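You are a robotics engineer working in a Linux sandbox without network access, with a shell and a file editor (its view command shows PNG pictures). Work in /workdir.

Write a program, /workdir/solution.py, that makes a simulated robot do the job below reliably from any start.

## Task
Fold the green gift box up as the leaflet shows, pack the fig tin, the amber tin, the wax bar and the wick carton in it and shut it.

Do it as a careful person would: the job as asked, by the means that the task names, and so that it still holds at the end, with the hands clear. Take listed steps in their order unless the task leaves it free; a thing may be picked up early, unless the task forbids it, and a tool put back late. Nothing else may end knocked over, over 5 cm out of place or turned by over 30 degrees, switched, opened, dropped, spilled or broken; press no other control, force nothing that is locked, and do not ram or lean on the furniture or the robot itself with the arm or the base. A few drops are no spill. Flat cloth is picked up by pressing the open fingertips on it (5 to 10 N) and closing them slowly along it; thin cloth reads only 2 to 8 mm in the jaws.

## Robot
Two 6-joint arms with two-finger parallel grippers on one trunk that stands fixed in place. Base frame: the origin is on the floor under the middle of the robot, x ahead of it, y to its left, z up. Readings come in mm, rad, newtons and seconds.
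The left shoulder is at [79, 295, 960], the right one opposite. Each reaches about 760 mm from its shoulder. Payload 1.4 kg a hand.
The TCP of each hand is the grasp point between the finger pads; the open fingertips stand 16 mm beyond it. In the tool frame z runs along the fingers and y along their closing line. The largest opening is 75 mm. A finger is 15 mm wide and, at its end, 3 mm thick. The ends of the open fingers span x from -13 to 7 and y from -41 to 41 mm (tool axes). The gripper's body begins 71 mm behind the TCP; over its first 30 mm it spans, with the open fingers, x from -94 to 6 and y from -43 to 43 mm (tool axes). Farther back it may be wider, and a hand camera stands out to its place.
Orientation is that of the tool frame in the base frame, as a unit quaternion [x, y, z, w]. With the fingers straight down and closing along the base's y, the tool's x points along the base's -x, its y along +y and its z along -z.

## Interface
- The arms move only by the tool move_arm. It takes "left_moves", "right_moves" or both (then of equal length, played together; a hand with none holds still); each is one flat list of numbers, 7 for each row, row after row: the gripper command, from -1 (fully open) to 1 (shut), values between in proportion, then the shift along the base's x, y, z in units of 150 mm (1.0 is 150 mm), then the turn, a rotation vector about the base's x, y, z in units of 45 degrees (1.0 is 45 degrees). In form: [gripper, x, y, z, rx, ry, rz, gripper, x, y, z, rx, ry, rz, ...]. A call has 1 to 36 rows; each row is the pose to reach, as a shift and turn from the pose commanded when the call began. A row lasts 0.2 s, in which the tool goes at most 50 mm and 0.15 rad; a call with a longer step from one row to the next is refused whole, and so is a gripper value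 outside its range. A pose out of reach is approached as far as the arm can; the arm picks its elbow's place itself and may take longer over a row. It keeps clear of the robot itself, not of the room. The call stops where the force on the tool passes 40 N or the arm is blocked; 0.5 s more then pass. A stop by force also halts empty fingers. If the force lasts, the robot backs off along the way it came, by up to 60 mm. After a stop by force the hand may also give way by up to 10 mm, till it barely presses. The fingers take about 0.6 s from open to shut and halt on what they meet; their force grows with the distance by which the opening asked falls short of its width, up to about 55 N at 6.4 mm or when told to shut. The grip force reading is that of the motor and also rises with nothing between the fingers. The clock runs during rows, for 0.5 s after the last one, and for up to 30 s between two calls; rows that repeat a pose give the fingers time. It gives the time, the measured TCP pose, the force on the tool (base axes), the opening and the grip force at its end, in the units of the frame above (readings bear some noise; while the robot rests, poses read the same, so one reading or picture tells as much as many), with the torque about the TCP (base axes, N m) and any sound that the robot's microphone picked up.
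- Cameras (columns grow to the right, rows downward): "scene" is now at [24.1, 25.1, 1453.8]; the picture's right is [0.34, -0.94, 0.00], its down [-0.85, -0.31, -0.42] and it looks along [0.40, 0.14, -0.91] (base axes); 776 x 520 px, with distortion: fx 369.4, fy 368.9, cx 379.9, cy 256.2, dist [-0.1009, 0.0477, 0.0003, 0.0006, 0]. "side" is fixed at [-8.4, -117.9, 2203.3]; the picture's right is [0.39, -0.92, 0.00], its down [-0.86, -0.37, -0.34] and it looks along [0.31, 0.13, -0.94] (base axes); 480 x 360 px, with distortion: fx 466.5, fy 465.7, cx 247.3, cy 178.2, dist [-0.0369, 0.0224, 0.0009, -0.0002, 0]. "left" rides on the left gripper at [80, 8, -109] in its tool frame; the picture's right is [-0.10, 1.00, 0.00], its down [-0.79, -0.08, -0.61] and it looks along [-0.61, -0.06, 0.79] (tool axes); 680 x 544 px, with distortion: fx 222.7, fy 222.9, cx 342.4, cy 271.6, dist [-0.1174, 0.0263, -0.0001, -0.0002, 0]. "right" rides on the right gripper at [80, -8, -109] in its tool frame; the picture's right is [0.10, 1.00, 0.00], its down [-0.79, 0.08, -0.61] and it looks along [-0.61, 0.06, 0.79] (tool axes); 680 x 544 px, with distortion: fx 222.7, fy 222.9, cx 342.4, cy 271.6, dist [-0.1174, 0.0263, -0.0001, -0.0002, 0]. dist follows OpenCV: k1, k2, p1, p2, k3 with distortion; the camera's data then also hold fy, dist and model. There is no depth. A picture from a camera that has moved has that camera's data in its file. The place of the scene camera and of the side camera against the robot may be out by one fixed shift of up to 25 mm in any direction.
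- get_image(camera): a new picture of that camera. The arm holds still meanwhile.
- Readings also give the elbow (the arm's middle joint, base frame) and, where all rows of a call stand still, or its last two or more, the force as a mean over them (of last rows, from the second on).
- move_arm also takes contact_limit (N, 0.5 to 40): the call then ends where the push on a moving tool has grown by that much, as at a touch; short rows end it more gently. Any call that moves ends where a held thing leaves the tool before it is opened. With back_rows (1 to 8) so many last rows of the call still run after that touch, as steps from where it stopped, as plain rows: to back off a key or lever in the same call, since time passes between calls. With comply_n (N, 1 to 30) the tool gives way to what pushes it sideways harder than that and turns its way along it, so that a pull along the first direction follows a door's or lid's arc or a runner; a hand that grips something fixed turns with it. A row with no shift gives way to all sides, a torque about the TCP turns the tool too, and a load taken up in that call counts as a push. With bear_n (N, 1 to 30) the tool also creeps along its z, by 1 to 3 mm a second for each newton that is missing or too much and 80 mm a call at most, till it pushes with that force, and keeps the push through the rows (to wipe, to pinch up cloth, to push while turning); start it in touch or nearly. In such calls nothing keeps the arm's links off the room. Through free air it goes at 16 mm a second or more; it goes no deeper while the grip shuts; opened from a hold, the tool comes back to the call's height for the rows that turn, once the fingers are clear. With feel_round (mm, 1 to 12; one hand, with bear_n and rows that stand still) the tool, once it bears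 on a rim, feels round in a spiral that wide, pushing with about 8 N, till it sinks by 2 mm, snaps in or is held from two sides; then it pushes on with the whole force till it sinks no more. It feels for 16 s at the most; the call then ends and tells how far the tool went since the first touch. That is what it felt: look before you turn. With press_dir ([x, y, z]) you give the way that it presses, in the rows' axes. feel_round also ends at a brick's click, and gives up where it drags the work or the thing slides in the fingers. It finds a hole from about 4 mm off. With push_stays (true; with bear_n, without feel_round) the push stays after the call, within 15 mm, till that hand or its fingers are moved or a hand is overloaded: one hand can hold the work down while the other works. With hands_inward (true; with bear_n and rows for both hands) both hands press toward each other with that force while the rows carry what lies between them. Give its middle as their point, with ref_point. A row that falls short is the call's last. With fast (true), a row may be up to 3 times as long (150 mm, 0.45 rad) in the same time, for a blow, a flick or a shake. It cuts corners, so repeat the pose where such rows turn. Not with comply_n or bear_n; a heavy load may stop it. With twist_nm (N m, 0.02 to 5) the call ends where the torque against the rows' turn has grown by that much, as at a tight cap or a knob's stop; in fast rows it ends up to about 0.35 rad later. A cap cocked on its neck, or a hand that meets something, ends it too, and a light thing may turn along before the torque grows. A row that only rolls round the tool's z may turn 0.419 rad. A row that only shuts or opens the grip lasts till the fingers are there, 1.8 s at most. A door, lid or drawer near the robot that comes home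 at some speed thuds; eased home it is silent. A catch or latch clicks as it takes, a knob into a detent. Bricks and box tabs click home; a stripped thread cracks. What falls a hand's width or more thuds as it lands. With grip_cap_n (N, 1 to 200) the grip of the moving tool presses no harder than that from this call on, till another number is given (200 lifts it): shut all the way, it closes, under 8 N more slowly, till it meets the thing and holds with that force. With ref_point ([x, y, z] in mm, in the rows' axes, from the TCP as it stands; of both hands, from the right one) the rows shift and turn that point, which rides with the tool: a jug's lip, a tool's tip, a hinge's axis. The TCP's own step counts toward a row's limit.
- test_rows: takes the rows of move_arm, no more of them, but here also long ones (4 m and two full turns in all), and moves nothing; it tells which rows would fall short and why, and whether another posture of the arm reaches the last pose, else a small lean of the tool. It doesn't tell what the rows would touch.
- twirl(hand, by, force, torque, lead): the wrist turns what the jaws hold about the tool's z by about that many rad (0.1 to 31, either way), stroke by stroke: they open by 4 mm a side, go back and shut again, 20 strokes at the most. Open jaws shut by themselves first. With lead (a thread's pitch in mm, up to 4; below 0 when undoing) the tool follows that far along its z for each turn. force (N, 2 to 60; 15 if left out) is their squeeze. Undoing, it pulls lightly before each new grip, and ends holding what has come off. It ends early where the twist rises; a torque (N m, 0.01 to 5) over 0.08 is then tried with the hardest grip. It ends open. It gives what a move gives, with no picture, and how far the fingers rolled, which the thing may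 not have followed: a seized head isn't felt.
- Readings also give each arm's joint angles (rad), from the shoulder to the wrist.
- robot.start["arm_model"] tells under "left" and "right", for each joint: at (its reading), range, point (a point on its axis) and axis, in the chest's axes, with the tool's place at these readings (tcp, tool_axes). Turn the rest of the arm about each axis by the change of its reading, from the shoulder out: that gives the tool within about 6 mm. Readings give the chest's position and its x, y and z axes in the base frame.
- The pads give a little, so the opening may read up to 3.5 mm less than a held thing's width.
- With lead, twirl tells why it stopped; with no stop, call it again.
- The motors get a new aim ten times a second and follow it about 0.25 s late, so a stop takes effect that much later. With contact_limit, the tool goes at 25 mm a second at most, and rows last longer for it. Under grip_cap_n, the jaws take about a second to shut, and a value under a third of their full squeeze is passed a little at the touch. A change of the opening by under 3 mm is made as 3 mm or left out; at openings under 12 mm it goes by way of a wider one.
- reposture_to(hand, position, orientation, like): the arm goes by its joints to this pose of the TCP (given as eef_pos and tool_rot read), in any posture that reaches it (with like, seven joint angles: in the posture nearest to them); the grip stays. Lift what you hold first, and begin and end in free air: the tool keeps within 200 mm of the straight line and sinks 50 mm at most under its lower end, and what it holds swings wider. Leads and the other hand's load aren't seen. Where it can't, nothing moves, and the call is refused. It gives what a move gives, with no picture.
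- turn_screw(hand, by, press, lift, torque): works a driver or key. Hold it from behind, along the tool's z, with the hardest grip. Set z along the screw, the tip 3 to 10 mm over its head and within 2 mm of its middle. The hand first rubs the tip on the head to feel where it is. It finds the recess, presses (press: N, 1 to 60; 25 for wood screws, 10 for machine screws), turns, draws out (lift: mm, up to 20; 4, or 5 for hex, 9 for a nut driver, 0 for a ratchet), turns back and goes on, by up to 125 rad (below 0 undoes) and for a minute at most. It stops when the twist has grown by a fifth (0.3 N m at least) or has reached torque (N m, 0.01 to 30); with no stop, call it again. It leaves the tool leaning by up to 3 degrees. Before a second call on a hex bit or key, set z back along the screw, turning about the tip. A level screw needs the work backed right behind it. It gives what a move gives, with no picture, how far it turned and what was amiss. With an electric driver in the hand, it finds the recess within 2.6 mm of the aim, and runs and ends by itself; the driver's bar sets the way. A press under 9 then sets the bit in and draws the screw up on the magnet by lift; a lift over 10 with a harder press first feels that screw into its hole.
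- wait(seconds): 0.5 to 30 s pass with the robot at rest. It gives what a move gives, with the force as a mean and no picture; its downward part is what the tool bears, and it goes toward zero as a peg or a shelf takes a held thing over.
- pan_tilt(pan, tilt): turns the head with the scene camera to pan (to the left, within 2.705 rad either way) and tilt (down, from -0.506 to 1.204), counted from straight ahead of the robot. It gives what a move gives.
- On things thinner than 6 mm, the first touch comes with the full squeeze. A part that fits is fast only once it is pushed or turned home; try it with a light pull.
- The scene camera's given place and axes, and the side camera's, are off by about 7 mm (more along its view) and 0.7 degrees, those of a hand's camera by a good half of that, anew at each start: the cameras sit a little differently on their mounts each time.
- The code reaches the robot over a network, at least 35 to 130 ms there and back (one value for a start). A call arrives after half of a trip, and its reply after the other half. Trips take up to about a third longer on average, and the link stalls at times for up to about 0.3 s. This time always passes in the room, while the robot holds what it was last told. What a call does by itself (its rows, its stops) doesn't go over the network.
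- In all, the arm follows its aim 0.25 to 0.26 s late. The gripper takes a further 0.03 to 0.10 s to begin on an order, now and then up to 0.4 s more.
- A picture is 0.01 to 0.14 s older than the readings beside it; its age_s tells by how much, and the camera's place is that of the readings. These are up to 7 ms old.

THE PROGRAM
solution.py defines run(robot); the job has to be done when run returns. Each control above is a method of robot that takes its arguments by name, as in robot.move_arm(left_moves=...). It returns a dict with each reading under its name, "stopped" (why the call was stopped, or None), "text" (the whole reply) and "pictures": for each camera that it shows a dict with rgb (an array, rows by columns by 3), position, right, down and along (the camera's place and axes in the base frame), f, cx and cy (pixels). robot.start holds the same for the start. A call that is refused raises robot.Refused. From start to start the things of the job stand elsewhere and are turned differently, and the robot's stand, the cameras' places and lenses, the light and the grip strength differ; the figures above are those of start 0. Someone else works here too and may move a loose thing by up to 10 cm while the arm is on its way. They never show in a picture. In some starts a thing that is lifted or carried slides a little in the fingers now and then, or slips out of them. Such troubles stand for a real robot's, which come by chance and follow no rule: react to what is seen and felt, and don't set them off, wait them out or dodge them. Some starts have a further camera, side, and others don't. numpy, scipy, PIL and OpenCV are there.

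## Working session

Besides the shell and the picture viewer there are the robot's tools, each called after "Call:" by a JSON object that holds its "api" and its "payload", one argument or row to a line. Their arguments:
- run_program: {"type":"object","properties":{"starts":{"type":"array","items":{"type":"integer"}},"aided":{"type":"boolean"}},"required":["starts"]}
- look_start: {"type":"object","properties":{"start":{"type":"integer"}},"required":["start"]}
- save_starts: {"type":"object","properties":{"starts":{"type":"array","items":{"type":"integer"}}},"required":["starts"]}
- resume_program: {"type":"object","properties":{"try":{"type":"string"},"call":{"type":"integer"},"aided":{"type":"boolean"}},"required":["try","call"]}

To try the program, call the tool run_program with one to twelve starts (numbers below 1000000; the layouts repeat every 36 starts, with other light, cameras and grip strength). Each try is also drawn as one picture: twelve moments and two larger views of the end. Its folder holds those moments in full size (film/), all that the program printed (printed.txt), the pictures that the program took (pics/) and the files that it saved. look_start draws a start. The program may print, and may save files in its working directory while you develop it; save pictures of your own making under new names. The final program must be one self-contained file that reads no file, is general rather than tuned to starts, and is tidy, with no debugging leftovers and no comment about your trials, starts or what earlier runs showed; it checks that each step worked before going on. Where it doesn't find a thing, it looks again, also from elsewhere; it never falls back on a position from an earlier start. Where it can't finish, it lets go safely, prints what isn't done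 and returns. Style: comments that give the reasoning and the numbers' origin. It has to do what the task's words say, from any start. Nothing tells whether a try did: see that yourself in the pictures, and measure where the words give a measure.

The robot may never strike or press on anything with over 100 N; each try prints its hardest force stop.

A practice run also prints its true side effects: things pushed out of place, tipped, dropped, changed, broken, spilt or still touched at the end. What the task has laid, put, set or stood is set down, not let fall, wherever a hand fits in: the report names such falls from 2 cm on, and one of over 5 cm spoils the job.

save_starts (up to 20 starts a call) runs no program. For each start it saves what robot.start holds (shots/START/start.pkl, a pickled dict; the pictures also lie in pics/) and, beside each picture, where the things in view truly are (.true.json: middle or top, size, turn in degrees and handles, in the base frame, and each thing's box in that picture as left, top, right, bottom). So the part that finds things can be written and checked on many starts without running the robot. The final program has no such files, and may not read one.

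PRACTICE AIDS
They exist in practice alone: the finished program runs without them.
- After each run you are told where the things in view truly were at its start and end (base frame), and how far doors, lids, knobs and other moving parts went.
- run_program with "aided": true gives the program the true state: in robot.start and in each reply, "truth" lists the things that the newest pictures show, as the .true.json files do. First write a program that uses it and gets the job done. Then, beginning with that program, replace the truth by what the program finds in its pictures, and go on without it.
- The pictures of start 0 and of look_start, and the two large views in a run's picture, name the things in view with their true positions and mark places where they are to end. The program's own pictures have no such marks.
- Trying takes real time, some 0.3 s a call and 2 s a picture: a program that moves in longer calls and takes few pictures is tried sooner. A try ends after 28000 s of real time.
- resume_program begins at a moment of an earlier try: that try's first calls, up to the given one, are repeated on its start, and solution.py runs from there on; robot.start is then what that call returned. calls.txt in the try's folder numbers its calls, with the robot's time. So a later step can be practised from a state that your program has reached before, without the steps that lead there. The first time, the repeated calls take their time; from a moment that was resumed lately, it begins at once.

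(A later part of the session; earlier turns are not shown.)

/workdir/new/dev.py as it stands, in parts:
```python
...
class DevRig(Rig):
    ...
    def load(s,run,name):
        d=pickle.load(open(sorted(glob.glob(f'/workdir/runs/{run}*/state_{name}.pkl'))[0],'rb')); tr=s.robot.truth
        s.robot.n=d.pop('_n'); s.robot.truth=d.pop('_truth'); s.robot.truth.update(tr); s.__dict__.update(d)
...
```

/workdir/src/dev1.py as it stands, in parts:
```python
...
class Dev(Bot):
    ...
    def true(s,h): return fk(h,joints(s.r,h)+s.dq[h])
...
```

```bash
cd /workdir; cat new/d_steps.py new/dev.py
```

```text
class Hand:
    """One hand of the rig, with a frame of its own on the box: x ahead of the robot, y outward to the
    hand's side, z up. So one description of a way serves both hands and all flaps."""

    def __init__(self, rig, name, turn=0, origin=(0, 0)):
        self.rig, self.name, self.flip = rig, name, np.diag([1.0, SIDE[name], 1])
        self.M = rz(turn) @ self.flip
        self.origin = self.M @ (*origin, 0)

    def at(self, place, attitude, width=None, point=TIP, push=(0, 0, 0)):
        M = self.M
        return self.rig.at(self.origin + M @ place, M @ attitude @ self.flip, width, self.flip @ point, M @ push)

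    def go(self, *way, **options):
        self.rig.move({self.name: way}, **options)

    def where(self, point=TIP):
        return (self.rig.where(self.name, self.flip @ point) - self.origin) @ self.M

    def attitude(self):
        return self.M.T @ self.rig.attitude(self.name) @ self.flip

    def look(self, loose=None):
        return self.rig.look(self.name, loose)

    def grip(self, width):
        """The next move starts with this order to the fingers."""
        p, R, _, wrench = self.rig.aim[self.name]
        self.rig.aim[self.name] = p, R, width, wrench

    def rise(self, height=75):
        (x, y, z), R = self.where(), self.attitude()
        return [self.at((x, y, z), R), self.at((x, y, max(z, height)), R)]

    def park(self):
        self.go(*self.rise(), (np.array([360, SIDE[self.name] * 230, TABLE + 130]), rx(-20 * SIDE[self.name]) @ DOWN, None, np.zeros(6)))


def down(force):
    return 0, 0, -force


def corner(nod, y=0):
    """The part of a fingertip that meets the table when the hand leans forward by nod."""
    return 1.5 + 4.5 * np.clip(nod / 10, -1, 1), y, 16


def hold(hand, x, y, tilt=20, nod=0, force=14):
    R, tip = rx(-tilt) @ ry(-nod), corner(nod)
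    hand.go(*hand.rise(), hand.at((x, y, 75), R, 0, tip), hand.at((x, y, 14), R, 0, tip))
    hand.go(hand.at((x, y, 0), R, 0, tip), hand.at((x, y, 0), R, 0, tip, down(force)), step=8)


def pry(hand, edge, nod=0, force=24, cap=12, tilt=26):
    def at(y, z, roll, width, finger, push=0):
        return hand.at((0, y, z), rx(roll) @ ry(-nod), width, corner(nod, finger), down(push))

    hand.go(*hand.rise(), at(edge + 6, 75, -2, 75, 37.5))
    hand.go(at(edge + 6, 10, -2, 75, 37.5), step=15)
    hand.look()
    y = edge - 34.6
    hand.go(at(y + 1, 0, -2, 75, 0), at(y + 1, 0, -2, 75, 0, 7),
            *(at(y, 0, -2, w, 0, f) for w, f in ((70, 7), (65, 7), (65, 7), (65, force))), step=8, rest=0)
    hand.grip(0)
    y -= 32.5
    hand.go(*(at(y, 0, roll, 0, -31.5, force) for roll in (3, tilt)), rest=3, grip_cap_n=cap)
    hand.grip(75)
    hand.go(at(y, 0, tilt, 75, -31.5), at(y, 50, 10, 75, -31.5), grip_cap_n=200)


def sweep(hand, name, length, peak, nod=0):
    rig, R = hand.rig, rx(-38) @ ry(-nod)
    tip = corner(nod)

    def arc(angle, radius, point, normal=0, radial=0):
        return hand.at(rx(angle) @ (0, radius, 0), R, 0, point, rx(angle) @ (0, -radial, normal))

    hand.go(*hand.rise(), hand.at((0, length + 15, 75), R, 0, tip), hand.at((0, length + 15, 25), R, 0, tip))
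    hand.go(hand.at((0, length + 11, 7), R, 0, tip), step=15)
    hand.look({name: 8})
    start = rig.folds[name]
    y = length - 2 - 24 * np.sin(np.radians(start))
    hand.go(hand.at((0, length + 7, 1), R, 0, tip), hand.at((0, y, 1), R, 0, tip), hand.at((0, y, 1), R, 0, tip, (0, -3, 0)), step=5)
    hand.go(*(arc(a, length, (tip[0], -4.5, 6), 4, 2.5) for a in np.arange(start + 3, 56, 8)), step=8)
    radius = length - 10
    hand.go(*(arc(a, radius, (tip[0], -3, 16), 4) for a in np.linspace(65, peak, 8)), step=10, rest=10)
    hand.go(*(arc(a, radius, tip) for a in np.linspace(peak - 10, 45, 6)), step=15)


def sweep_ear(hand, end, peak=165):
    """end is -1 for the front ear and 1 for the back ear."""
    def arc(angle, off=4, force=0):
        tilt = np.interp(angle, (0, 90, 150), (25, 15, 5))
        R = lean(-70, tilt, -120) if end < 0 else lean(-90, tilt)
        c, s = ruler(angle)
        normal = np.array([end * s, c, 0])
        return np.array([end * (62.7 + 42 * c), 87 - 42 * s, 22]) + off * normal, R, 0, TIP, -force * normal

    (u, v, z), R = arc(0, 24)[:2]
    hand.go(*hand.rise(), hand.at((u, v, 80), R, 0), hand.at((u, v, z), R), step=20)
    hand.go(*(hand.at(*arc(a, 4, 2.5)) for a in np.linspace(10, peak, 15)), step=10, rest=5)
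    hand.go(*(hand.at(*arc(a, 8)) for a in range(peak, 49, -20)), step=15)


def margin(hand, p, R):
    return min(leeway(hand, p, R) / 0.15, room(p, R) / 10)


def haul(rig, x, y, yaw):
    """Slides the box to a place in the base frame, held by a standing side; a wide turn takes several holds."""
    for _ in range(6):
        start = rig.x[BOX][[0, 1, 5]]
        way = np.array([x - start[0], y - start[1], np.radians(wrap(yaw - np.degrees(start[2])))])
        if np.hypot(*way[:2]) < 12 and abs(way[2]) < np.radians(4):
            return

        def grasp(side, roll, nod, f, depth, width=None, lift=0):
            angle, (cx, cy, turn) = rig.folds[side + " side"], start + f * way
            tip = rx(angle) @ (0, WALL - depth, 0) + (0, HALF_V, lift)
            B, M = turned(turn * Z), np.diag([1, SIDE[side], 1])
            R = B @ M @ rx(angle - 90) @ M @ rz(roll) @ ry(-nod) @ DOWN
            return np.array([cx, cy, rig.box()[1][2]]) + B @ M @ tip - R @ TIP, R, width, np.zeros(6)

        steps, best = np.linspace(0, 1, 13), None
        for hand, side, roll, nod in product(HANDS, HANDS, (0, 180), (0, 15, 30)):
            if rig.folds[side + " side"] > 60:
                margins = np.minimum.accumulate([min(margin(hand, *grasp(side, roll, nod, f, d)[:2]) for d in (28, -30)) for f in steps])
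                n = (margins > 1).sum()
                if n > 1 and (best is None or (n, min(margins[n - 1], 3) - nod / 30) > best[0]):
                    best = (n, min(margins[n - 1], 3) - nod / 30), hand, (side, roll, nod), steps[:n]
        if best is None:
            break
        _, name, how, steps = best
        hand = Hand(rig, name)
        Hand(rig, OTHER[name]).park()
        hand.go(*hand.rise(), grasp(*how, 0, -30, 40))
        hand.look()
        start, way = rig.x[BOX][[0, 1, 5]], way + start - rig.x[BOX][[0, 1, 5]]
        hand.go(grasp(*how, 0, 28), step=15)
        hand.grip(0)
        hand.go(grasp(*how, 0, 28), rest=3)
        hand.go(*(grasp(*how, f, 28, lift=3) for f in steps), grasp(*how, steps[-1], 28), step=20, turn=0.08)
        hand.grip(40)
        hand.go(grasp(*how, steps[-1], 28), grasp(*how, steps[-1], 28), grasp(*how, steps[-1], -30), step=15)
        rig.x[BOX][[0, 1, 5]] = start + steps[-1] * way
        rig.unsure(5, 3)
        hand.look()
        hand.park()
    raise Unfinished("the box could not be moved to where the hands can work on it")


def on(name, u, v, off=0, **folds):
    """The place of a point of the flat blank, off mm outside its panel, and the panel's inward normal."""
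    R, t = frames({k.replace("_", " "): a for k, a in folds.items()})[name]
    return R @ (u, v, -off) + t, R[:, 2]


def over(rig, x, y, z, yaw, width=None, tilt=20):
    """A waypoint in the base frame for taking a thing: yaw is the way in which the hand leans."""
    R = lean(yaw, tilt, yaw) @ DOWN
    return np.array([x, y, rig.box()[1][2] + z]) - R @ TIP, R, width, np.zeros(6)
import pickle, glob
LOG=open('log.txt','w')
def log(*a): print(*a,file=LOG,flush=True)
np.set_printoptions(linewidth=200,formatter={'float':lambda x:'%.0f'%x})
def f1(v,n=1): return '['+' '.join('%.*f'%(n,x) for x in v)+']'
def short(n): return ''.join(w[0] for w in n.split())
LONG={short(n):n for n in FOLDS}; LONG.update(lf='flap',llw='left wing',rlw='right wing')
def draw(view,folds,sc=1):
    im=cv2.resize(np.clip(view.rgb*min(2.2,150/np.percentile(view.rgb,75)),0,255).astype(np.uint8),None,fx=sc,fy=sc,interpolation=cv2.INTER_CUBIC)
    for n,(Rn,tn) in frames(folds).items():
        poly=PANELS[n][3]; pts=np.vstack([np.linspace(a,b,8) for a,b in zip(poly,np.roll(poly,-1,0))])
        uv=np.clip((view.project(np.c_[pts,0*pts[:,0]]@Rn.T+tn)+.5)*sc-.5,-5000,5000)
        cv2.polylines(im,[(uv*16).astype(np.int32)],True,(255,0,255),1,cv2.LINE_AA,4)
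    return im
class Tap:
    def __init__(s,robot): s.r=robot; s.start=robot.start; s.Refused=robot.Refused; s.truth={}; s.n=0; s.take(robot.start)
    def take(s,r):
        t=r.get('truth') or []
        for t in t.get('things',[]) if isinstance(t,dict) else t: s.truth[t['name']]=t
    def __getattr__(s,k):
        def f(**kw):
            r=getattr(s.r,k)(**kw); s.n+=1; s.take(r)
            for l in r.get('text','').split('\n'):
                if re.search('click|sound|heard|thud|crack',l): log('    SOUND',s.n,l[:150],[k for k in r if 'sound' in k or 'hear' in k])
            if r.get('stopped'): log('    STOP',s.n,r['stopped'][11:70])
            return r
        return f
class DevRig(Rig):
    quiet=False; cheat=False
    def load(s,run,name):
        d=pickle.load(open(sorted(glob.glob(f'/workdir/runs/{run}*/state_{name}.pkl'))[0],'rb')); tr=s.robot.truth
        s.robot.n=d.pop('_n'); s.robot.truth=d.pop('_truth'); s.robot.truth.update(tr); s.__dict__.update(d)
    def save(s,name):
        d={k:v for k,v in s.__dict__.items() if k not in ('robot','reply','last','q')}; d['_n']=s.robot.n; d['_truth']=s.robot.truth
        pickle.dump(d,open(f'state_{name}.pkl','wb')); log('SAVED',name,'at call',s.robot.n)
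    def tfolds(s):
        return {n[15:].replace('lid ','') :t['now'] for n,t in s.robot.truth.items() if n.startswith('green') and 'now' in t}
    def angles(s):
        now={short(n):a for n,a in s.tfolds().items()}; old=s.__dict__.setdefault('told',{}); b=s.robot.truth.get('green gift box')
        out=['%s=%.0f'%(n,a) for n,a in sorted(now.items()) if abs(a-old.get(n,0))>1.4]; old.update({n:a for n,a in now.items() if abs(a-old.get(n,0))>1.4})
        if b:
            c=np.r_[b['centre'],wrap(b['yaw']+90),b['tilt']]
            if np.abs(c-old.get('box',0)).max()>1.1: out.append('BOX'+str(c)); old['box']=c
        return ' '.join(out)
    def tbox(s):
        b=s.robot.truth.get('green gift box')
        if not b: return ''
        B,o=s.box(); return 'box %s %.1f off %s %.1f%s'%(o[:2],np.degrees(s.x[35]),f1(o+.75*Z-b['centre']),wrap(np.degrees(s.x[35])-b['yaw']-90),' tilt %s'%b['tilt'] if b['tilt'] else '')
    def look(s,name,loose=None,view=None):
        if s.cheat: s.folds.update(s.tfolds())
        p0=s.where(name) if name in HANDS else 0
        fit=Rig.look(s,name,loose,view); v,f=s.last
        pickle.dump((name,v.R,v.t,s.folds,s.tfolds(),s.q,s.x,s.robot.truth.get('green gift box')),open('look_%03d.pkl'%s.robot.n,'wb'))
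        tf=s.tfolds()
        log('   look',s.robot.n,name,'FAILED' if fit is None else '','%d/%d'%(f[5].sum(),len(f[5])) if f else '','moved '+f1(s.where(name)-p0) if name in HANDS else '',s.tbox(),
            ' '.join('%s=%.0f~%.0f(%.0f)'%(short(n),f[2][n],f[3][n],tf.get(n,np.nan)) for n in loose or ()) if f else '')
        return fit
    def move(s,ways,note='',pt=TIP,**kw):
        B,o=s.box(); rows=s.sample(ways,kw.get('step',30),kw.get('turn',.11))
        for h in rows:
            m=min(leeway(h,*r[:2]) for r in rows[h])
            if m<0.04: log('LIMIT',h,round(m,2))
        try: Rig.move(s,ways,**kw)
        finally:
            r=s.reply
            extra=[l[:170].replace('hand out of reach, approached as far as the arm can','SHORT') for l in r['text'].split('\n') if not l.startswith(('t:','left_','right_','chest','head','left joints','right joints'))]
            for h in rows:
                p,R=rows[h][-1][:2]
                if not s.quiet or extra or note: log(s.robot.n,note,h[0],(p+R@pt-o)@B,'is',s.where(h,pt),'F',s.force(h),'w%.1f g%.0f'%(s.opening(h),r[h+'_grip_force']),extra or '',s.angles())
def start(robot,state=None):
    r=DevRig(Tap(robot))
    if state: r.load(*state)
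    return r
```

```bash
cd /workdir; for f in tmp/e_lib.py tmp/e.py tmp/e_front.py tmp/e_lock.py tmp/e_080.py; do echo "#### $f"; cat $f; done; echo '#### begin'; sed -n '/^def begin/,/^def run/p' runs/026*/solution.py; echo '#### 026 run'; sed -n '/^def run/,$p' runs/026*/solution.py; echo '#### 032'; sed -n '/^def run/,$p' runs/032*/solution.py; echo '#### 033'; sed -n '/^def run/,$p' runs/033*/solution.py; echo '#### 052';  sed -n '/^def back/,$p' runs/052*/solution.py; echo '#### 060'; sed -n '/^def run/,$p' runs/060*/solution.py;  echo '#### 075'; sed -n '/^def run/,$p' runs/075*/solution.py
```

```text
#### tmp/e_lib.py
def best_over(r,h,x,y,yaws,tilt):
    def sc(yaw):
        p,R=over(r,x,y,7,yaw,None,tilt)[:2]; return min(leeway(h,p,R)/.4,room(p,R)/30)
    return max(yaws,key=sc)
def tpark(r,h,*a):
    for k in range(3):
        try: return tpark1(r,h,*a)
        except Blocked: Hand(r,h).grip(60); Hand(r,h).go(*Hand(r,h).rise(),grip_cap_n=200); r.picture(h)
def tpark1(r,h,name,x,y,tilt=20,yaw2=None):
    t=r.robot.truth[name]; H=Hand(r,h); c=np.array(t['centre'][:2])-[14,0]; w=t['size'][1]
    yaw=best_over(r,h,*c,range(-120,121,15) if 'tin' in name else [t['yaw'],t['yaw']+180],tilt)
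    if yaw2 is None: yaw2=best_over(r,h,x,y,range(-90,91,15),tilt)
    o=lambda x,y,z,yaw,w=None:over(r,x,y,z,yaw,w,tilt)
    H.go(*H.rise(),o(*c,60,yaw,min(75,w+24))); H.go(o(*c,7,yaw),step=15); H.grip(0); H.go(o(*c,7,yaw),rest=5,grip_cap_n=12,note='grip')
    H.go(o(*c,70,yaw),o(x,y,70,yaw2)); H.go(o(x,y,6,yaw2),step=10); H.grip(w+20); H.go(o(x,y,6,yaw2),o(x,y,6,yaw2),o(x,y,70,yaw2),grip_cap_n=200)
#### tmp/e.py
def ray(a): return rx(a)@Y
def slide(rig,h,x,y,yaw):
    start=rig.x[BOX][[0,1,5]]; way=[]
    for f in np.linspace(0,1,5)[1:]:
        rig.x[BOX][[0,1,5]]=start+f*(np.array([x,y,np.radians(yaw)])-start); way.append(h.at((0,-3,22),rx(0)))
    h.go(*way,step=15,turn=.08,rest=3); rig.unsure(3,2)
LID_FOLDS={'left wing':((82.1,78,0),-90),'right wing':((-82.1,78,0),90),'flap':((-10,123.2,0),0)}
def on_lid(rig,name,up,p,attitude,width,point,push=(0,0,0)):
    place,turn=LID_FOLDS[name]
    wall=up*rig.folds['back wall']; L=rx(wall+up*rig.folds['lid']); C=L@rz(turn)
    return Hand(rig,'right',90,(0,HALF_U)).at(CARD/2*Z+WALL*ray(wall)+L@place+C@p,C@attitude,width,point,C@push)
def bend(rig,name,nod,peak=115,low=1,r0=40):
    hand=Hand(rig,'right')
    def at(p,roll,width,up=1): return on_lid(rig,name,up,p,rx(roll-90)@ry(-nod),width,corner(nod))
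    def pinch(s): return at(17*ray(s),s,0,np.interp(s,(r0,peak),(1,low)))
    hand.go(at((0,58,12),r0,40)); hand.look({'back wall':4,'lid':3,name:3})
    hand.go(at((0,17,0),r0,40),step=20); hand.grip(0); hand.go(pinch(r0),rest=3)
    hand.go(*(pinch(s) for s in (65,85,peak)),rest=3)
    hand.go(pinch(85),pinch(60)); hand.grip(30); hand.go(pinch(60),pinch(60),at(65*ray(60),60,30))
    hand.look({'back wall':6,'lid':3,name:25})
def flatten(rig,name,nod,flip=1):
    hand=Hand(rig,'right')
    def squeeze(y,z,push=18,up=0,lift=0,inward=0):
        w=np.hypot(y+47,z)
        return on_lid(rig,name,up,(0,-47,lift),rx(np.degrees(np.arctan2(z,y+47)))@ry(-nod)@rz(90-90*flip),w,corner(flip*nod,-flip*w/2),(0,-inward,-push))
    hand.go(squeeze(28,0,0,.5,90)); hand.look({'back wall':6,'lid':3,name:5})
    hand.go(squeeze(28,0,0,1,0),squeeze(28,0,0,.5),squeeze(28,0,0,.1),step=15)
    hand.go(squeeze(28,2,0),squeeze(28,2),step=6)
    for *p,f in ((17,10,0),(8,22,2),(-4,27,4),(-17,22,5),(-23,13,5),(-23,3,3),(-23,-2,2)):
        hand.go(squeeze(*p,inward=f),step=5,turn=.07,rest=1)
    hand.go(squeeze(-22,13),squeeze(-15,22),squeeze(-2,27),squeeze(10,15),squeeze(10,0,0,.3,10),squeeze(10,0,0,.5,70),step=15); hand.look({'back wall':12,'lid':3,name:20})
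def clamp(rig):
    hand=Hand(rig,'left',90,(0,HALF_U)); R=rx(0)
    hand.go(*hand.rise(),hand.at((0,-3,80),R,36)); hand.look()
    hand.go(hand.at((0,-3,22),R),step=15); hand.grip(0); hand.go(hand.at((0,-3,22),R),rest=3)
    return hand
def unclamp(h):
    h.grip(24); h.go(h.at((0,-3,22),rx(0)),rest=3); h.go(h.at((0,-3,58),rx(0)),h.at((0,40,80),rx(-15)),step=20); h.park()

def shut(rig):
    r=rig; hand=Hand(rig,'right',90,(0,HALF_U))
    def tell(n=''):
        r.picture('scene'); t=r.tfolds(); log('     ',n,[t.get(n) for n in ('back wall','lid','flap','left wing','right wing')], r.reply.get('heard') or '')
    def lift(angle,radius,depth,force=0): return hand.at(radius*ray(angle),rx(-42)@ry(-10),0,(1.5,0,16-depth),force*ray(angle+90))
    def press(phi,a,tilt,w,back=0,force=0,radial=0):
        nod=np.interp(phi,(110,150),(10,20))
        return hand.at(-35*X+49.3*Z+back*Y+a*ray(phi)+0.8*ray(phi-90),rx(tilt)@ry(-nod),w,corner(nod,w/2),force*ray(phi+90)-radial*ray(phi))
    def pinch(phi,f,back=0,radial=2,d1=36,d2=23):
        c,s=ruler(f); x,y=d1+d2*c,d2*s
        return press(phi,124-d1,min(18,phi-180+np.degrees(np.arctan2(y,x))),np.hypot(x,y),back,0,radial)
    holder=Hand(rig,'left',90,(0,HALF_U))
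    def block(back,width,push=0): return holder.at((75,-5,44)+back*ray(42),rx(-48),width,push=down(push))
    hand.go(*hand.rise(130),hand.at((0,240,130),rx(-42)@ry(-10),0)); hand.look({'back wall':4,'lid':3}); e=rig.folds['back wall']
    holder.go(*holder.rise(),block(50,26)); holder.look(); r.quiet=False
    holder.go(block(0,26),step=12); holder.go(block(0,14),rest=3); holder.go(block(0,14,8)); r.picture('left')
    hand.go(lift(e-6,200,14),lift(e-6,172,14))
    hand.go(*(lift(a,172,14) for a in np.arange(e,50,8)),step=15)
    hand.go(*(lift(a,150,0,.5) for a in (58,66,74,82,90)),step=15,rest=2); tell()
    hand.go(press(100,88,-60,0),press(100,88,-60,54),step=8,rest=2); tell()
    for a,f,k in ((100,55,2),(102,75,3),(108,92,4),(112,105,4)): hand.go(pinch(a,f,radial=k),step=8,rest=2)
    tell(f)
    for a in (125,138,148,154,159,163,168): hand.go(pinch(a,105,0,4.5),step=8); tell(a)
    rig.picture('right'); rig.save('tucked')
    holder.go(block(0,14),block(0,22),block(0,22),block(60,22),step=12); holder.park()
    hand.go(press(169,88,10,48,0),press(171,88,0,48,0),press(174,88,-20,48,0),step=6,rest=2); tell()
    for a in (178,182): hand.go(press(a,90,-20,48,0,2),rest=3); tell()
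    hand.go(press(182,90,-20,48,0,6),rest=4); tell()
    hand.go(press(178,90,-20,48,0),press(171,90,-20,48,0),rest=3); tell('up')
    hand.go(*hand.rise(170),step=15); r.picture('right'); tell('off')
    for k in range(3): r.read(r.robot.wait(seconds=30)); tell('later')
def run(robot):
    r=start(robot,('078','packed')); r.cheat=True; r.quiet=True; shut(r)
#### tmp/e_front.py
def ray(a): return rx(a)@Y
def front(rig):
    hand,holder=Hand(rig,'left',90,(-60,HALF_U)),Hand(rig,'right')
    R=rx(-38); face=(1.5,-4.5,6); length=100.3
    def arc(angle, radius, point, normal=0, radial=0):
        return hand.at(radius*ray(angle), R, 0, point, rx(angle) @ (0, -radial, normal))
    def grasp(depth,angle,width=None,pitch=0,push=0):
        p=rx(angle)@(0,WALL-depth,0)+(25-240,HALF_V,0)
        return holder.at(ry(pitch)@p+(240,0,0),ry(pitch)@rx(angle-90)@rz(180)@ry(-35),width,push=down(push))
    def at(phi,tilt,gap,d=28,force=4):
        p=CARD/2*Z+WALL*ray(91)+5.9*ray(90+min(phi,90))+d*ray(90+phi)+2*ray(phi)
        width=(gap-p[1])/ruler(tilt)[0]
        return hand.at(p,rx(-tilt),width,(1.5,-width/2,16),-force*ray(phi))
    a=rig.folds['right side']
    holder.go(*holder.rise(),grasp(-35,a,40)); holder.look(); holder.go(grasp(28,a),step=15); holder.grip(0); holder.go(grasp(28,a),rest=3)
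    holder.go(grasp(28,94))
    hand.go(*hand.rise(), hand.at((0, length + 15, 75), R, 0), hand.at((0, length + 15, 25), R))
    hand.go(hand.at((0, length + 11, 7), R), step=15)
    hand.look()
    holder.go(grasp(28,94,pitch=6),step=10); rig.picture('left')
    hand.go(hand.at((0, length-12, 4), R), step=8)
    rig.move({'right':[grasp(28,94),grasp(28,94,push=12)],'left':[arc(22,92,face),arc(26,90,face,2,2)]},step=8)
    hand.go(*(arc(a, r, face, 2, 2) for a,r in ((30,75),(30,49))), step=8)
    hand.go(*(arc(a, 49, face, 4, 2) for a in (40,48,56)), step=8)
    hand.go(*(arc(a, 38, (1.5,-3,16), 4) for a in (65,75,85,91)), step=8,rest=3); hand.rig.picture('left'); rig.save('up')
    hand.go(hand.at((0,4,60),rx(-45),0),at(0,45,25),at(20,45,22),at(40,45,18),step=10)
    hand.go(at(60,45,15),at(80,42,12),step=10); hand.rig.picture('left')
    hand.go(at(95,40,9),at(110,36,5),step=10); hand.rig.picture('left')
    hand.go(at(125,32,3),at(140,24,2),step=10); hand.rig.picture('left')
    hand.go(at(155,14,2,force=0),at(168,6,2,force=0),step=10); hand.rig.picture('left')
    hand.grip(0); hand.go(hand.at((0,-3,16),rx(-3),0),rest=4,grip_cap_n=25); hand.rig.picture('left')
    hand.grip(40); hand.go(hand.at((0,-3,16),rx(-3)),rest=3,grip_cap_n=200); hand.go(*hand.rise(90)); hand.rig.picture('left')
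    hand.park(); holder.go(grasp(28,90)); holder.grip(40); holder.go(grasp(28,90),grasp(28,90),grasp(-35,90),step=15); holder.park()
#### tmp/e_lock.py
def ray(a): return rx(a)@Y
def front(rig):
    hand,holder=Hand(rig,'left',90,(-60,HALF_U)),Hand(rig,'right')
    R=rx(-38); face=(1.5,-4.5,6); length=100.3
    def arc(angle, radius, point, normal=0, radial=0):
        return hand.at(radius*ray(angle), R, 0, point, rx(angle) @ (0, -radial, normal))
    def grasp(depth,angle,width=None,pitch=0,push=0):
        p=rx(angle)@(0,WALL-depth,0)+(25-240,HALF_V,0)
        return holder.at(ry(pitch)@p+(240,0,0),ry(pitch)@rx(angle-90)@rz(180)@ry(-35),width,push=down(push))
    def at(phi,tilt,gap,d=28,force=4):
        p=CARD/2*Z+WALL*ray(91)+5.9*ray(90+min(phi,90))+d*ray(90+phi)+2*ray(phi)
        width=(gap-p[1])/ruler(tilt)[0]
        return hand.at(p,rx(-tilt),width,(1.5,-width/2,16),-force*ray(phi))
    def tell():
        t=rig.tfolds(); a,b,c=t['front wall'],t['wall top'],t['inner wall']; R,o=frames(t)['inner wall']
        log('      ',a,b,c,'tab',f1(R@(-169,0,0)+o))
    hand.go(at(152,8,2,38,0),step=10); tell()
    hand.go(hand.at((0,-9,4),rx(0),22),rest=3); tell()
    hand.go(hand.at((0,-6,4),rx(0),15),rest=3); tell()
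    hand.go(hand.at((0,-3,4),rx(0),8.5),rest=5); tell()
    hand.go(hand.at((0,-3,10),rx(2),4),rest=3); tell()
    hand.go(hand.at((0,-3,10),rx(2),8.5),rest=4); tell()
    y=hand.where()[1]; log('wall at',y)
    hand.go(hand.at((0,y,12),rx(0),12),rest=3); tell()
    hand.go(hand.at((0,y,12),rx(0),30),hand.at((0,y,70),rx(0),30),hand.at((80,y,70),rz(20),10),hand.at((115,y,70),rz(60),0)); tell(); rig.save('caught')
    hand.look()
    hand.go(hand.at((115,-4,50),rz(60),0),step=8,rest=3); tell()
    for f in (8,16,24,30):
        hand.go(hand.at((115,-4,50),rz(60),0,push=down(f)),rest=3); tell()
    hand.go(hand.at((115,-4,50),rz(60)),hand.at((115,-4,90),rz(60))); tell(); rig.picture('left')
    hand.park(); holder.go(grasp(28,90)); holder.grip(40); holder.go(grasp(28,90),grasp(28,90),grasp(-35,90),step=15); holder.park()
def run(robot):
    r=start(robot,('043','half')); r.cheat=True; r.quiet=False
    front(r); r.unsure(3,2); r.look('scene'); r.save('front'); log(r.tfolds())
#### tmp/e_080.py
def ray(a): return rx(a)@Y
def slide(rig,h,x,y,yaw):
    start=rig.x[BOX][[0,1,5]]; way=[]
    for f in np.linspace(0,1,5)[1:]:
        rig.x[BOX][[0,1,5]]=start+f*(np.array([x,y,np.radians(yaw)])-start); way.append(h.at((0,-3,22),rx(0)))
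    h.go(*way,step=15,turn=.08,rest=3); rig.unsure(3,2)
LID_FOLDS={'left wing':((82.1,78,0),-90),'right wing':((-82.1,78,0),90),'flap':((-10,123.2,0),0)}
def on_lid(rig,name,up,p,attitude,width,point,push=(0,0,0)):
    place,turn=LID_FOLDS[name]
    wall=up*rig.folds['back wall']; L=rx(wall+up*rig.folds['lid']); C=L@rz(turn)
    return Hand(rig,'right',90,(0,HALF_U)).at(CARD/2*Z+WALL*ray(wall)+L@place+C@p,C@attitude,width,point,C@push)
def bend(rig,name,nod,peak=115,low=1,r0=40):
    hand=Hand(rig,'right')
    def at(p,roll,width,up=1): return on_lid(rig,name,up,p,rx(roll-90)@ry(-nod),width,corner(nod))
    def pinch(s): return at(17*ray(s),s,0,np.interp(s,(r0,peak),(1,low)))
    hand.go(at((0,58,12),r0,40)); hand.look({'back wall':4,'lid':3,name:3})
    hand.go(at((0,17,0),r0,40),step=20); hand.grip(0); hand.go(pinch(r0),rest=3)
    hand.go(*(pinch(s) for s in (65,85,peak)),rest=3)
    hand.go(pinch(85),pinch(60)); hand.grip(30); hand.go(pinch(60),pinch(60),at(65*ray(60),60,30))
    hand.look({'back wall':6,'lid':3,name:25})
def flatten(rig,name,nod,flip=1):
    hand=Hand(rig,'right')
    def squeeze(y,z,push=18,up=0,lift=0,inward=0):
        w=np.hypot(y+47,z)
        return on_lid(rig,name,up,(0,-47,lift),rx(np.degrees(np.arctan2(z,y+47)))@ry(-nod)@rz(90-90*flip),w,corner(flip*nod,-flip*w/2),(0,-inward,-push))
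    hand.go(squeeze(28,0,0,.5,90)); hand.look({'back wall':6,'lid':3,name:5})
    hand.go(squeeze(28,0,0,1,0),squeeze(28,0,0,.5),squeeze(28,0,0,.1),step=15)
    hand.go(squeeze(28,2,0),squeeze(28,2),step=6)
    for *p,f in ((17,10,0),(8,22,2),(-4,27,4),(-17,22,5),(-23,13,5),(-23,3,3),(-23,-2,2)):
        hand.go(squeeze(*p,inward=f),step=5,turn=.07,rest=1)
    hand.go(squeeze(-22,13),squeeze(-15,22),squeeze(-2,27),squeeze(10,15),squeeze(10,0,0,.3,10),squeeze(10,0,0,.5,70),step=15); hand.look({'back wall':12,'lid':3,name:20})
def clamp(rig):
    hand=Hand(rig,'left',90,(0,HALF_U)); R=rx(0)
    hand.go(*hand.rise(),hand.at((0,-3,80),R,36)); hand.look()
    hand.go(hand.at((0,-3,22),R),step=15); hand.grip(0); hand.go(hand.at((0,-3,22),R),rest=3)
    return hand
def unclamp(h):
    h.grip(24); h.go(h.at((0,-3,22),rx(0)),rest=3); h.go(h.at((0,-3,58),rx(0)),h.at((0,40,80),rx(-15)),step=20); h.park()

SEATS={'fig tin':(-23,-42),'amber tin':(30,-42),'wax bar':(3,49),'wick carton':(3,6.5)}
def tpack(r,h,name,tilt=20):
    H=Hand(r,h); r.picture('scene'); t=r.robot.truth[name]; c=np.array(t['centre'][:2])-[12,0]; w=t['size'][1]
    yaw=best_over(r,h,*c,range(-120,121,15) if 'tin' in name else [t['yaw'],t['yaw']+180],tilt)
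    o=lambda x,y,z,yaw,w=None:over(r,x,y,z,yaw,w,tilt)
    via=(520,-220) if h=='right' else c; H.go(*H.rise(130),o(*via,130,yaw,min(75,w+24)),o(*c,50,yaw)); H.go(o(*c,7,yaw),step=15); H.grip(0); H.go(o(*c,7,yaw),rest=5,grip_cap_n=12,note='grip')
    def seat(z,width=None):
        B,origin=r.box(); x,y,_=origin+B@(*SEATS[name],0)
        return o(x,y,z,np.degrees(r.x[35]),width)
    H.go(o(*c,50,yaw),o(*via,130,yaw),seat(130),seat(75),carrying=True); H.look({'back wall':3})
    H.go(seat(30),step=15); H.go(seat(7),step=8,note='down'); H.grip(r.opening(h)+6); H.go(seat(7),rest=3,grip_cap_n=200,note='open'); H.go(seat(75),step=15); r.picture(h)
    b=r.robot.truth['green gift box']; t=r.robot.truth[name]; log(name,(np.array(t['centre'])-b['centre'])@rz(b['yaw']+90),SEATS[name],t['yaw']-b['yaw'],t['tilt'])
def run(robot):
    r=start(robot,('060','bent')); r.cheat=True; r.quiet=True
    h=Hand(r,'left',90,(0,HALF_U)); h.grip(36); h.go(h.at((0,-3,22),rx(0)),h.at((0,-3,22),rx(0)),h.at((0,-3,80),rx(0))); h.park()
    for k in range(2):
        flatten(r,'flap',15)
        if r.folds['flap']>92: break
    r.save('flap'); H=Hand(r,'right'); H.go(*H.rise(130),(np.array([380,-260,900.]),rx(20)@DOWN,None,np.zeros(6)))
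    haul(r,330,0,0); r.save('hauled')
    tpack(r,'right','fig tin'); tpack(r,'right','amber tin'); Hand(r,'right').park()
    tpack(r,'left','wax bar'); tpack(r,'left','wick carton'); Hand(r,'left').park(); r.picture('scene'); r.save('packed'); log(r.tfolds())
#### begin
def begin(r):
    for h in HANDS:
        v=View(r.robot.start['pictures'][h]); p,R=r.reading(h); r.mount[h]=fit_mount(v,R.T@v.R,(v.t-p)@R)[:2]
    b=r.robot.truth['green gift box']; r.x[BOX]=[*b['centre'][:2],0,0,0,np.radians(b['yaw']+90)]
    r.unsure(15,2); r.P[32,32]=9
    for h in HANDS: r.jump(h,r.at((0,SIDE[h]*230,150),np.eye(3)))
    for h in HANDS:
        H=Hand(r,h)
        for p,R in [((0,100,130),lean(0,0)),((-100,80,60),lean(-70,25,-100)),((60,100,70),lean(-90,30,30)),((-20,40,50),lean(90,15))]:
            H.go(H.at(p,R),step=35); r.look(h)
        H.park()
    r.look('scene')
def run(robot):
#### 026 run
def run(robot):
    r=start(robot); r.quiet=True; r.cheat=True; L,R=Hand(r,'left'),Hand(r,'right')
    begin(r); r.save('begin'); r.quiet=False
    pry(R); R.park(); pry(L); r.unsure(2,1)
    hold(L,0,5); sweep_side(R); R.park(); L.park(); r.unsure(2,1)
    hold(R,0,5); sweep_side(L); L.park(); r.save('sides')
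    hold(R,45,35,rx(-12)); sweep_ear(L,-1); L.park(); hold(R,-20,40,rx(-12)); sweep_ear(L,1); L.park(); R.park(); r.unsure(2,1); r.look('scene')
    hold(L,45,35,rx(-12)); sweep_ear(R,-1); R.park(); hold(L,-20,40,rx(-12)); sweep_ear(R,1); R.park(); L.park(); r.unsure(2,1)
    r.look('scene',{n:8 for n in FOLDS if 'side' in n or 'ear' in n}); r.save('ears')
#### 032
def run(robot):
    r=start(robot,('026','begin')); r.cheat=True; L,R=Hand(r,'left'),Hand(r,'right'); r.quiet=True
    r.picture('scene')
    tpark(r,'left','wick carton',280,450); tpark(r,'left','wax bar',330,380); tpark(r,'right','amber tin',630,-250,30); tpark(r,'right','fig tin',570,-310,25)
    L.park(); R.park(); r.save('parked'); r.quiet=False
    drag(R,(0,0),np.eye(3),385,0,-30); R.look(); drag(R,(0,0),rz(30),385,0,0); R.look(); R.park(); r.look('scene'); r.save('w0'); r.quiet=True
    for h in HANDS:
        H,O=Hand(r,h,0,(0,HALF_V)),Hand(r,OTHER[h])
        pry(H,48.9); H.park(); r.unsure(2,1); hold(O,0,15); sweep(H,h+' side',48.9,160); H.park(); O.park(); r.unsure(2,1); log(r.angles())
    r.save('sides')
    for h in HANDS:
        H,O=Hand(r,h),Hand(r,OTHER[h])
        hold(O,92,10,15,10); sweep_ear(H,-1); H.park(); hold(O,-85,10,15); sweep_ear(H,1); H.park(); O.park(); r.unsure(2,1); r.look('scene'); log(r.angles())
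    r.save('ears'); r.quiet=False
    for h in HANDS:
        H,O=Hand(r,h,0,(188,82.1)),Hand(r,OTHER[h])
        pry(H,40.6,35); H.park(); r.unsure(2,1); hold(O,175,15,20,25); sweep(H,h+' wing',40.6,176,20); H.park(); O.park(); r.unsure(2,1); log(r.angles())
    r.look('scene'); r.save('wings')
#### 033
def run(robot):
    r=start(robot,('032','sides')); r.cheat=True; L,R=Hand(r,'left'),Hand(r,'right'); r.quiet=True
    r.picture('scene')
    tpark(r,'left','wick carton',270,450,10); L.park(); r.look('scene')
    haul(r,385,0,0); r.look('scene')
    for h in HANDS:
        H,O=Hand(r,h),Hand(r,OTHER[h])
        hold(O,92,10,15,10); sweep_ear(H,-1); H.park(); hold(O,-85,10,15); sweep_ear(H,1); H.park(); O.park(); r.unsure(2,1); r.look('scene'); log(r.angles())
    r.save('ears'); r.quiet=False
    for h in HANDS:
        H,O=Hand(r,h,0,(188,82.1)),Hand(r,OTHER[h])
        pry(H,40.6,35); H.park(); r.unsure(2,1); hold(O,175,15,20,25); sweep(H,h+' wing',40.6,176,20); H.park(); O.park(); r.unsure(2,1); log(r.angles())
    r.look('scene'); r.save('wings'); r.quiet=True
    haul(r,385,30,-90); r.look('scene'); r.save('w1')
#### 052
def back(rig,holder):
    hand=Hand(rig,'right',90,(0,HALF_U)); R=rx(-42); face=(1.5,-4.5,6); length=211.8
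    def arc(angle, radius, point, normal=0, radial=0, R=R):
        return hand.at(radius*ray(angle), R, 0, point, rx(angle) @ (0, -radial, normal))
    def pitch(a,push=0): return holder.at(rx(-a)@(0,-3,22),rx(-a),push=down(push))
    hand.go(*hand.rise(), hand.at((0, length + 20, 75), R, 0), hand.at((0, length + 15, 12), R))
    hand.look()
    holder.go(pitch(8),rest=3); rig.picture('right')
    hand.go(hand.at((0, length-14, 5), R), step=8)
    holder.go(pitch(0),pitch(0,6))
    hand.go(*(arc(a,r,face) for a,r in ((8,210),(16,211),(24,212),(32,212),(40,212),(48,212))),step=15)
    hand.go(*(arc(a,r,(1.5,-3,16),1) for a,r in ((56,202),(64,202),(72,202),(80,202),(88,202),(93,202))),step=15,rest=3)
    hand.go(*(arc(a,r,TIP) for a,r in ((80,202),(70,202),(60,202),(45,205),(42,245))),step=20)
def wing(rig,end):
    hand=Hand(rig,'right',90,(0,HALF_U)); name=('right','left')[end>0]+' wing'
    def place(p): 
        bw=rig.folds['back wall']; e=bw+rig.folds['lid']
        return WALL*ray(bw)+rx(e)@(np.array(p)+(end*82.1,0,0)),rx(e)
    def pinch(s,roll,a,width=None):
        p,L=place(ry(-end*s)@(end*20,a,0))
        return hand.at(p,L@ry(-end*roll)@rx(-90)@rz(90-90*end),width)
    def wrap_(b,h,a,behind=3,width=None):
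        p,L=place((end*(b+(4.5 if end>0 else 14)),a,(h-behind)/2))
        return hand.at(p,L@rz(20*(end<0))@rx(-90),h+behind if width is None else width)
    r0=30 if end>0 else 60
    loose={'back wall':6,'lid':3,name:3}
    hand.go(pinch(0,r0,190,50)); hand.look(loose)
    hand.go(pinch(10,r0,135,50)); hand.look({'back wall':2,'lid':2})
    hand.go(pinch(10,r0,90),step=15); hand.grip(0); hand.go(pinch(r0,r0,90),rest=3)
    hand.go(*(pinch(s,s,90) for s in (65,85,105,120)),rest=3); rig.picture('right')
    hand.go(*(pinch(s,s,90) for s in (100,80,65))); hand.grip(35); hand.go(pinch(65,65,90),pinch(65,65,90),pinch(65,65,138))
    hand.go(wrap_(35,26,138,12),wrap_(30,26,135,12)); hand.look({'back wall':3,'lid':3,name:8})
    hand.go(wrap_(30,26,86,12),step=15)
    hand.go(*(wrap_(28*ruler(s)[0],28*ruler(s)[1]+1,86) for s in (65,80,95,110,125)),step=8); rig.picture('right')
    hand.go(*(wrap_(28*ruler(s)[0],28*ruler(s)[1]+1,86) for s in (140,155)),step=8)
    hand.grip(0); hand.go(wrap_(-26,3,86,2,0),rest=4); rig.picture('right')
    hand.go(*(wrap_(28*ruler(s)[0],28*ruler(s)[1]+6,86,8) for s in (155,125,95)),wrap_(15,34,86,10),wrap_(15,34,135,10),hand.at(262*ray(50),rx(-40)),step=15)
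def run(robot):
    r=start(robot,('050','front')); r.cheat=False; r.quiet=False; r.folds.update(r.tfolds())
    h=clamp(r); r.x[30]+=27; h.go(h.at((0,-3,22),rx(0)),step=10,rest=3); r.unsure(3,2); r.look('scene')
    back(r,h); r.folds['back wall']=50; r.look('right',{'back wall':6,'lid':3}); r.save('back')
    wing(r,1); r.save('wing1'); wing(r,-1); r.save('wings'); r.picture('scene'); log(r.tfolds())
#### 060
def run(robot):
    r=start(robot,('052','back')); r.cheat=True; r.quiet=True; r.folds.update({'back wall':32,'lid':0})
    h=Hand(r,'left',90,(0,HALF_U)); R=Hand(r,'right',90,(0,HALF_U))
    for name,yaw,*how in (('left wing',-122,44),('right wing',-48,-25),('flap',-88,20,108,.4)):
        R.go((np.array([400,-240,930.]),rx(15)@ry(-15)@DOWN,None,np.zeros(6)))
        slide(r,h,370,25,yaw); r.look('scene',{'back wall':4,'lid':3})
        bend(r,name,*how)
    r.save('bent'); r.quiet=False
    for name,*how in (('left wing',0),('right wing',-20,-1),('flap',15)):
        flatten(r,name,*how); r.save(short(name))
        if r.tfolds().get(name,90)<80: break
    r.picture('scene'); log(r.tfolds())
#### 075
def run(robot):
    r=start(robot,('061','rw')); r.cheat=True; r.quiet=True
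    flatten(r,'right wing',-20,-1); r.save('wings'); shut(r)
```

View /workdir/start0/pics/000_scene.png

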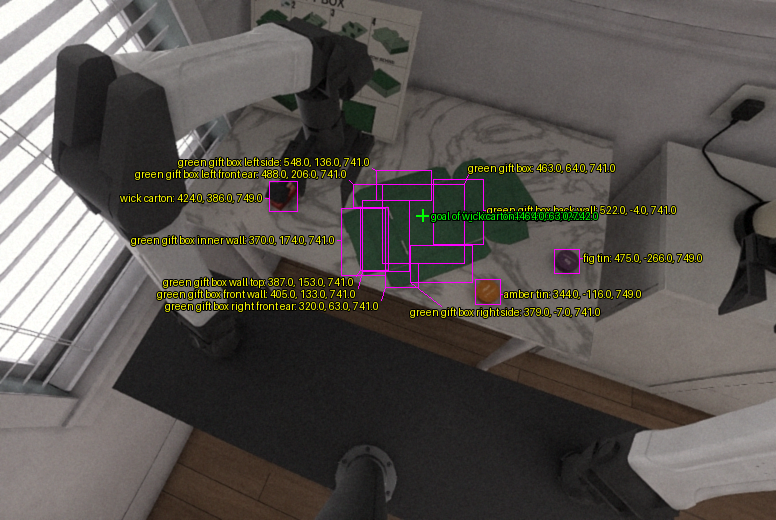

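```bash
cd /workdir; cat tmp/t2.py tmp/lib.py tmp/m.py; python tmp/t2.py | head -40; ls shots/3 shots/3/pics; python -c "
import json; d=json.load(open('shots/3/pics/000_scene.true.json')); 
for t in (d if isinstance(d,list) else d['things']): print(str(t)[:330])" | head -12
```

```text
import sys; sys.path.insert(0,'/workdir/tmp')
import json,glob,numpy as np
for i in range(36):
    T={}
    for f in glob.glob(f'/workdir/shots/{i}/pics/*.true.json'):
        for t in json.load(open(f))['things']: T[t['name']]=t
    b=T['green gift box']; c=np.array(b['centre'][:2]); l=np.array(T['green gift box lid']['centre'][:2])-c if 'green gift box lid' in T else None
    yaw=np.degrees(np.arctan2(l[1],l[0])) if l is not None else np.nan
    print(i,c,'%.0f'%yaw,*[(T[n]['centre'][:2] if n in T else None) for n in ('fig tin','amber tin','wax bar','wick carton')])
import os,sys,json,glob,pickle; sys.path.insert(0,'/workdir/tmp'); os.chdir('/workdir/tmp')
for _f in ['a_geo','b_vis','c_rig']+sorted(os.path.basename(f)[:-3] for f in glob.glob('/workdir/new/d_*.py'))+['dev']: exec(open(f'/workdir/new/{_f}.py').read())
os.chdir('/workdir'); LOG=sys.stdout
from geo import load,truth,loadpic
def rundir(n): return sorted(glob.glob(f'/workdir/runs/{n}*'))[-1]
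def looks(n):
    d=rundir(n); pics=[f for f in sorted(glob.glob(d+'/pics/*.png')) if '/000_' not in f]
    for f,p in zip(sorted(glob.glob(d+'/look_*.pkl')),pics):
        L=pickle.load(open(f,'rb')); assert L[0] in p,(f,p)
        v=View(loadpic(p)); v.given=v.R,v.t; v.R,v.t=L[1:3]
        yield (int(f[-7:-4]),v)+L
import sys,cv2,numpy as np,glob
# usage: m.py run cols scale names...   (hand pictures are turned upright)
run=sorted(glob.glob(f'/workdir/runs/{sys.argv[1]}*'))[-1]; cols=int(sys.argv[2]); sc=float(sys.argv[3]); names=sys.argv[4:]
fs=sorted(glob.glob(run+'/pics/*.png'))
if names and names[0].startswith('last'): fs=fs[-int(names[0][4:]):]
elif names: fs=[f for n in names for f in fs if n in f.split('/')[-1]]
else: fs=[f for f in fs if '/000_' not in f]
ims=[]
for f in fs:
    im=cv2.imread(f)
    if 'left' in f or 'right' in f: im=im[::-1,::-1]
    elif 'scene' in f: im=im[:,48:728]
    im=np.clip(im*min(2.0,150/np.percentile(im,75)),0,255).astype(np.uint8)
    im=cv2.resize(im,(int(680*sc),int(544*sc)),interpolation=cv2.INTER_AREA if sc<1 else cv2.INTER_CUBIC)
    cv2.putText(im,f.split('/')[-1][:-4],(4,18),0,0.6,(0,255,255),2); ims.append(im)
while len(ims)%cols: ims.append(ims[0]*0)
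cv2.imwrite('/workdir/tmp/a.png',np.vstack([np.hstack(ims[i:i+cols]) for i in range(0,len(ims),cols)]))
0 [463.  64.] nan [475.0, -266.0] [344.0, -116.0] [602.0, 284.0] [424.0, 386.0]
1 [501. 145.] -177 [377.0, -121.0] [640.0, -79.0] [594.0, 451.0] [465.0, 368.0]
2 [454. -44.] nan [352.0, -303.0] [723.0, -170.0] [444.0, 307.0] [388.0, 174.0]
3 [ 465. -108.] nan [721.0, -292.0] [493.0, -373.0] [359.0, 144.0] [522.0, 118.0]
4 [315. -25.] 22 [580.0, -297.0] [396.0, -219.0] [302.0, 232.0] [486.0, 304.0]
5 [393.  10.] nan [394.0, -256.0] [289.0, -238.0] [336.0, 375.0] [324.0, 214.0]
6 [452.  56.] nan [293.0, -136.0] [443.0, -251.0] [427.0, 352.0] [290.0, 281.0]
7 [319.  57.] nan [292.0, -195.0] [441.0, -216.0] [503.0, 298.0] [368.0, 387.0]
8 [ 397. -114.] nan [461.0, -307.0] [269.0, -334.0] [468.0, 130.0] [256.0, 108.0]
9 [320. -16.] nan [387.0, -310.0] [301.0, -214.0] [429.0, 226.0] [262.0, 250.0]
10 [457.  58.] nan [488.0, -224.0] [647.0, -113.0] [417.0, 336.0] [320.0, 345.0]
11 [379.  68.] nan [268.0, -127.0] [564.0, -144.0] [339.0, 470.0] [288.0, 317.0]
12 [306.   8.] 10 [417.0, -335.0] [316.0, -292.0] [323.0, 257.0] [495.0, 284.0]
13 [398. -27.] nan [269.0, -210.0] [400.0, -235.0] [327.0, 194.0] [246.0, 240.0]
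14 [351. -99.] nan [404.0, -367.0] [526.0, -246.0] [364.0, 99.0] [289.0, 230.0]
15 [342.  50.] nan [387.0, -170.0] [469.0, -124.0] [257.0, 253.0] [392.0, 313.0]
16 [298.   3.] 16 [248.0, -263.0] [372.0, -179.0] [213.0, 371.0] [202.0, 237.0]
17 [415.  56.] nan [305.0, -122.0] [384.0, -151.0] [336.0, 365.0] [479.0, 294.0]
18 [386.  77.] nan [326.0, -159.0] [435.0, -139.0] [374.0, 298.0] [276.0, 238.0]
19 [364.  39.] nan [302.0, -190.0] [475.0, -192.0] [311.0, 248.0] [507.0, 198.0]
20 [323.  45.] nan [428.0, -287.0] [287.0, -215.0] [255.0, 285.0] [428.0, 251.0]
21 [395.  60.] nan [237.0, -218.0] [343.0, -295.0] [300.0, 270.0] [402.0, 315.0]
22 [306.  27.] nan [315.0, -177.0] [424.0, -188.0] [254.0, 294.0] [406.0, 246.0]
23 [373.  77.] nan [315.0, -168.0] [454.0, -184.0] [316.0, 431.0] [377.0, 311.0]
24 [437. -11.] nan [429.0, -307.0] [445.0, -209.0] [291.0, 159.0] [415.0, 211.0]
25 [491. -64.] nan [358.0, -251.0] [526.0, -277.0] [401.0, 185.0] [515.0, 263.0]
26 [360. -46.] nan [319.0, -230.0] [403.0, -301.0] [455.0, 212.0] [325.0, 269.0]
27 [432.  71.] nan [271.0, -104.0] [440.0, -132.0] [433.0, 386.0] [530.0, 305.0]
28 [339.  -6.] nan [263.0, -211.0] [446.0, -319.0] [510.0, 175.0] [431.0, 287.0]
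29 [399. -72.] nan [516.0, -299.0] [415.0, -347.0] [370.0, 173.0] [436.0, 281.0]
30 [367.  93.] nan [348.0, -173.0] [411.0, -255.0] [328.0, 340.0] [509.0, 308.0]
31 [276.  95.] nan [503.0, -169.0] [329.0, -137.0] [335.0, 291.0] [389.0, 442.0]
32 [343.  89.] nan [240.0, -102.0] [400.0, -124.0] [311.0, 317.0] [405.0, 367.0]
33 [365.  79.] nan [279.0, -136.0] [416.0, -173.0] [393.0, 361.0] [209.0, 342.0]
34 [ 458. -110.] -76 [257.0, -336.0] [258.0, -132.0] [351.0, 177.0] [291.0, 57.0]
35 [454.  89.] nan [407.0, -217.0] [541.0, -212.0] [539.0, 276.0] [439.0, 425.0]
shots/3:
pics
start.pkl

shots/3/pics:
000_left.json
000_left.png
000_left.true.json
000_right.json
000_right.png
000_right.true.json
000_scene.json
000_scene.png
000_scene.true.json
000_side.json
000_side.png
000_side.true.json
{'name': 'green gift box', 'centre': [465.0, -108.0, 741.0], 'size': [172.0, 131.0, 2.0], 'yaw': -93.0, 'tilt': 0, 'foot_top_z': [740.0, 742.0], 'box': [356, 248, 442, 305]}
{'name': 'fig tin', 'centre': [721.0, -292.0, 749.0], 'size': [49.0, 49.0, 19.0], 'yaw': -63.0, 'tilt': 0, 'foot_top_z': [740.0, 759.0], 'box': [445, 171, 465, 190]}
{'name': 'green gift box inside', 'top': [467.0, -108.0, 742.0], 'size': [146.0, 96.0], 'yaw': -93.0}
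{'name': 'amber tin', 'centre': [493.0, -373.0, 749.0], 'size': [49.0, 49.0, 19.0], 'yaw': 46.0, 'tilt': 0, 'foot_top_z': [740.0, 759.0], 'box': [501, 240, 526, 262]}
{'name': 'wax bar', 'centre': [359.0, 144.0, 749.0], 'size': [70.0, 36.0, 18.0], 'yaw': 155.0, 'tilt': 0, 'foot_top_z': [740.0, 758.0], 'box': [259, 313, 293, 353]}
{'name': 'wick carton', 'centre': [522.0, 118.0, 749.0], 'size': [88.0, 30.0, 18.0], 'yaw': 65.0, 'tilt': 0, 'foot_top_z': [740.0, 758.0], 'box': [268, 248, 311, 274]}
{'name': 'slat thirty of the second blind', 'centre': [212.0, 555.0, 944.0], 'moves': 'turns', 'axis': [-1.0, 0.0, 0.0], 'pivot': [590.0, 555.0, 944.0], 'now': 0.0, 'shut_open': [-45.0, 35.0], 'box': [11, 190, 38, 242]}
{'name': 'slat twenty-nine of the second blind', 'centre': [212.0, 555.0, 989.0], 'moves': 'turns', 'axis': [-1.0, 0.0, 0.0], 'pivot': [590.0, 555.0, 989.0], 'now': 0.0, 'shut_open': [-45.0, 35.0], 'box': [-5, 171, 20, 220]}
{'name': 'slat thirty-one of the second blind', 'centre': [212.0, 555.0, 899.0], 'moves': 'turns', 'axis': [-1.0, 0.0, 0.0], 'pivot': [590.0, 555.0, 899.0], 'now': 0.0, 'shut_open': [-45.0, 35.0], 'box': [-18, 206, 55, 368]}
{'name': 'slat twenty-eight of the second blind', 'centre': [212.0, 555.0, 1035.0], 'moves': 'turns', 'axis': [-1.0, 0.0, 0.0], 'pivot': [590.0, 555.0, 1035.0], 'now': 0.0, 'shut_open': [-45.0, 35.0], 'box': [-18, 150, -1, 183]}
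{'name': 'slat thirty-two of the second blind', 'centre': [212.0, 555.0, 854.0], 'moves': 'turns', 'axis': [-1.0, 0.0, 0.0], 'pivot': [590.0, 555.0, 854.0], 'now': 0.0, 'shut_open': [-45.0, 35.0], 'box': [-19, 221, 71, 435]}
{'name': 'slat twenty-seven of the second blind', 'centre': [212.0, 555.0, 1080.0], 'moves': 'turns', 'axis': [-1.0, 0.0, 0.0], 'pivot': [590.0, 555.0, 1080.0], 'now': 0.0, 'shut_open': [-45.0, 35.0]}
```

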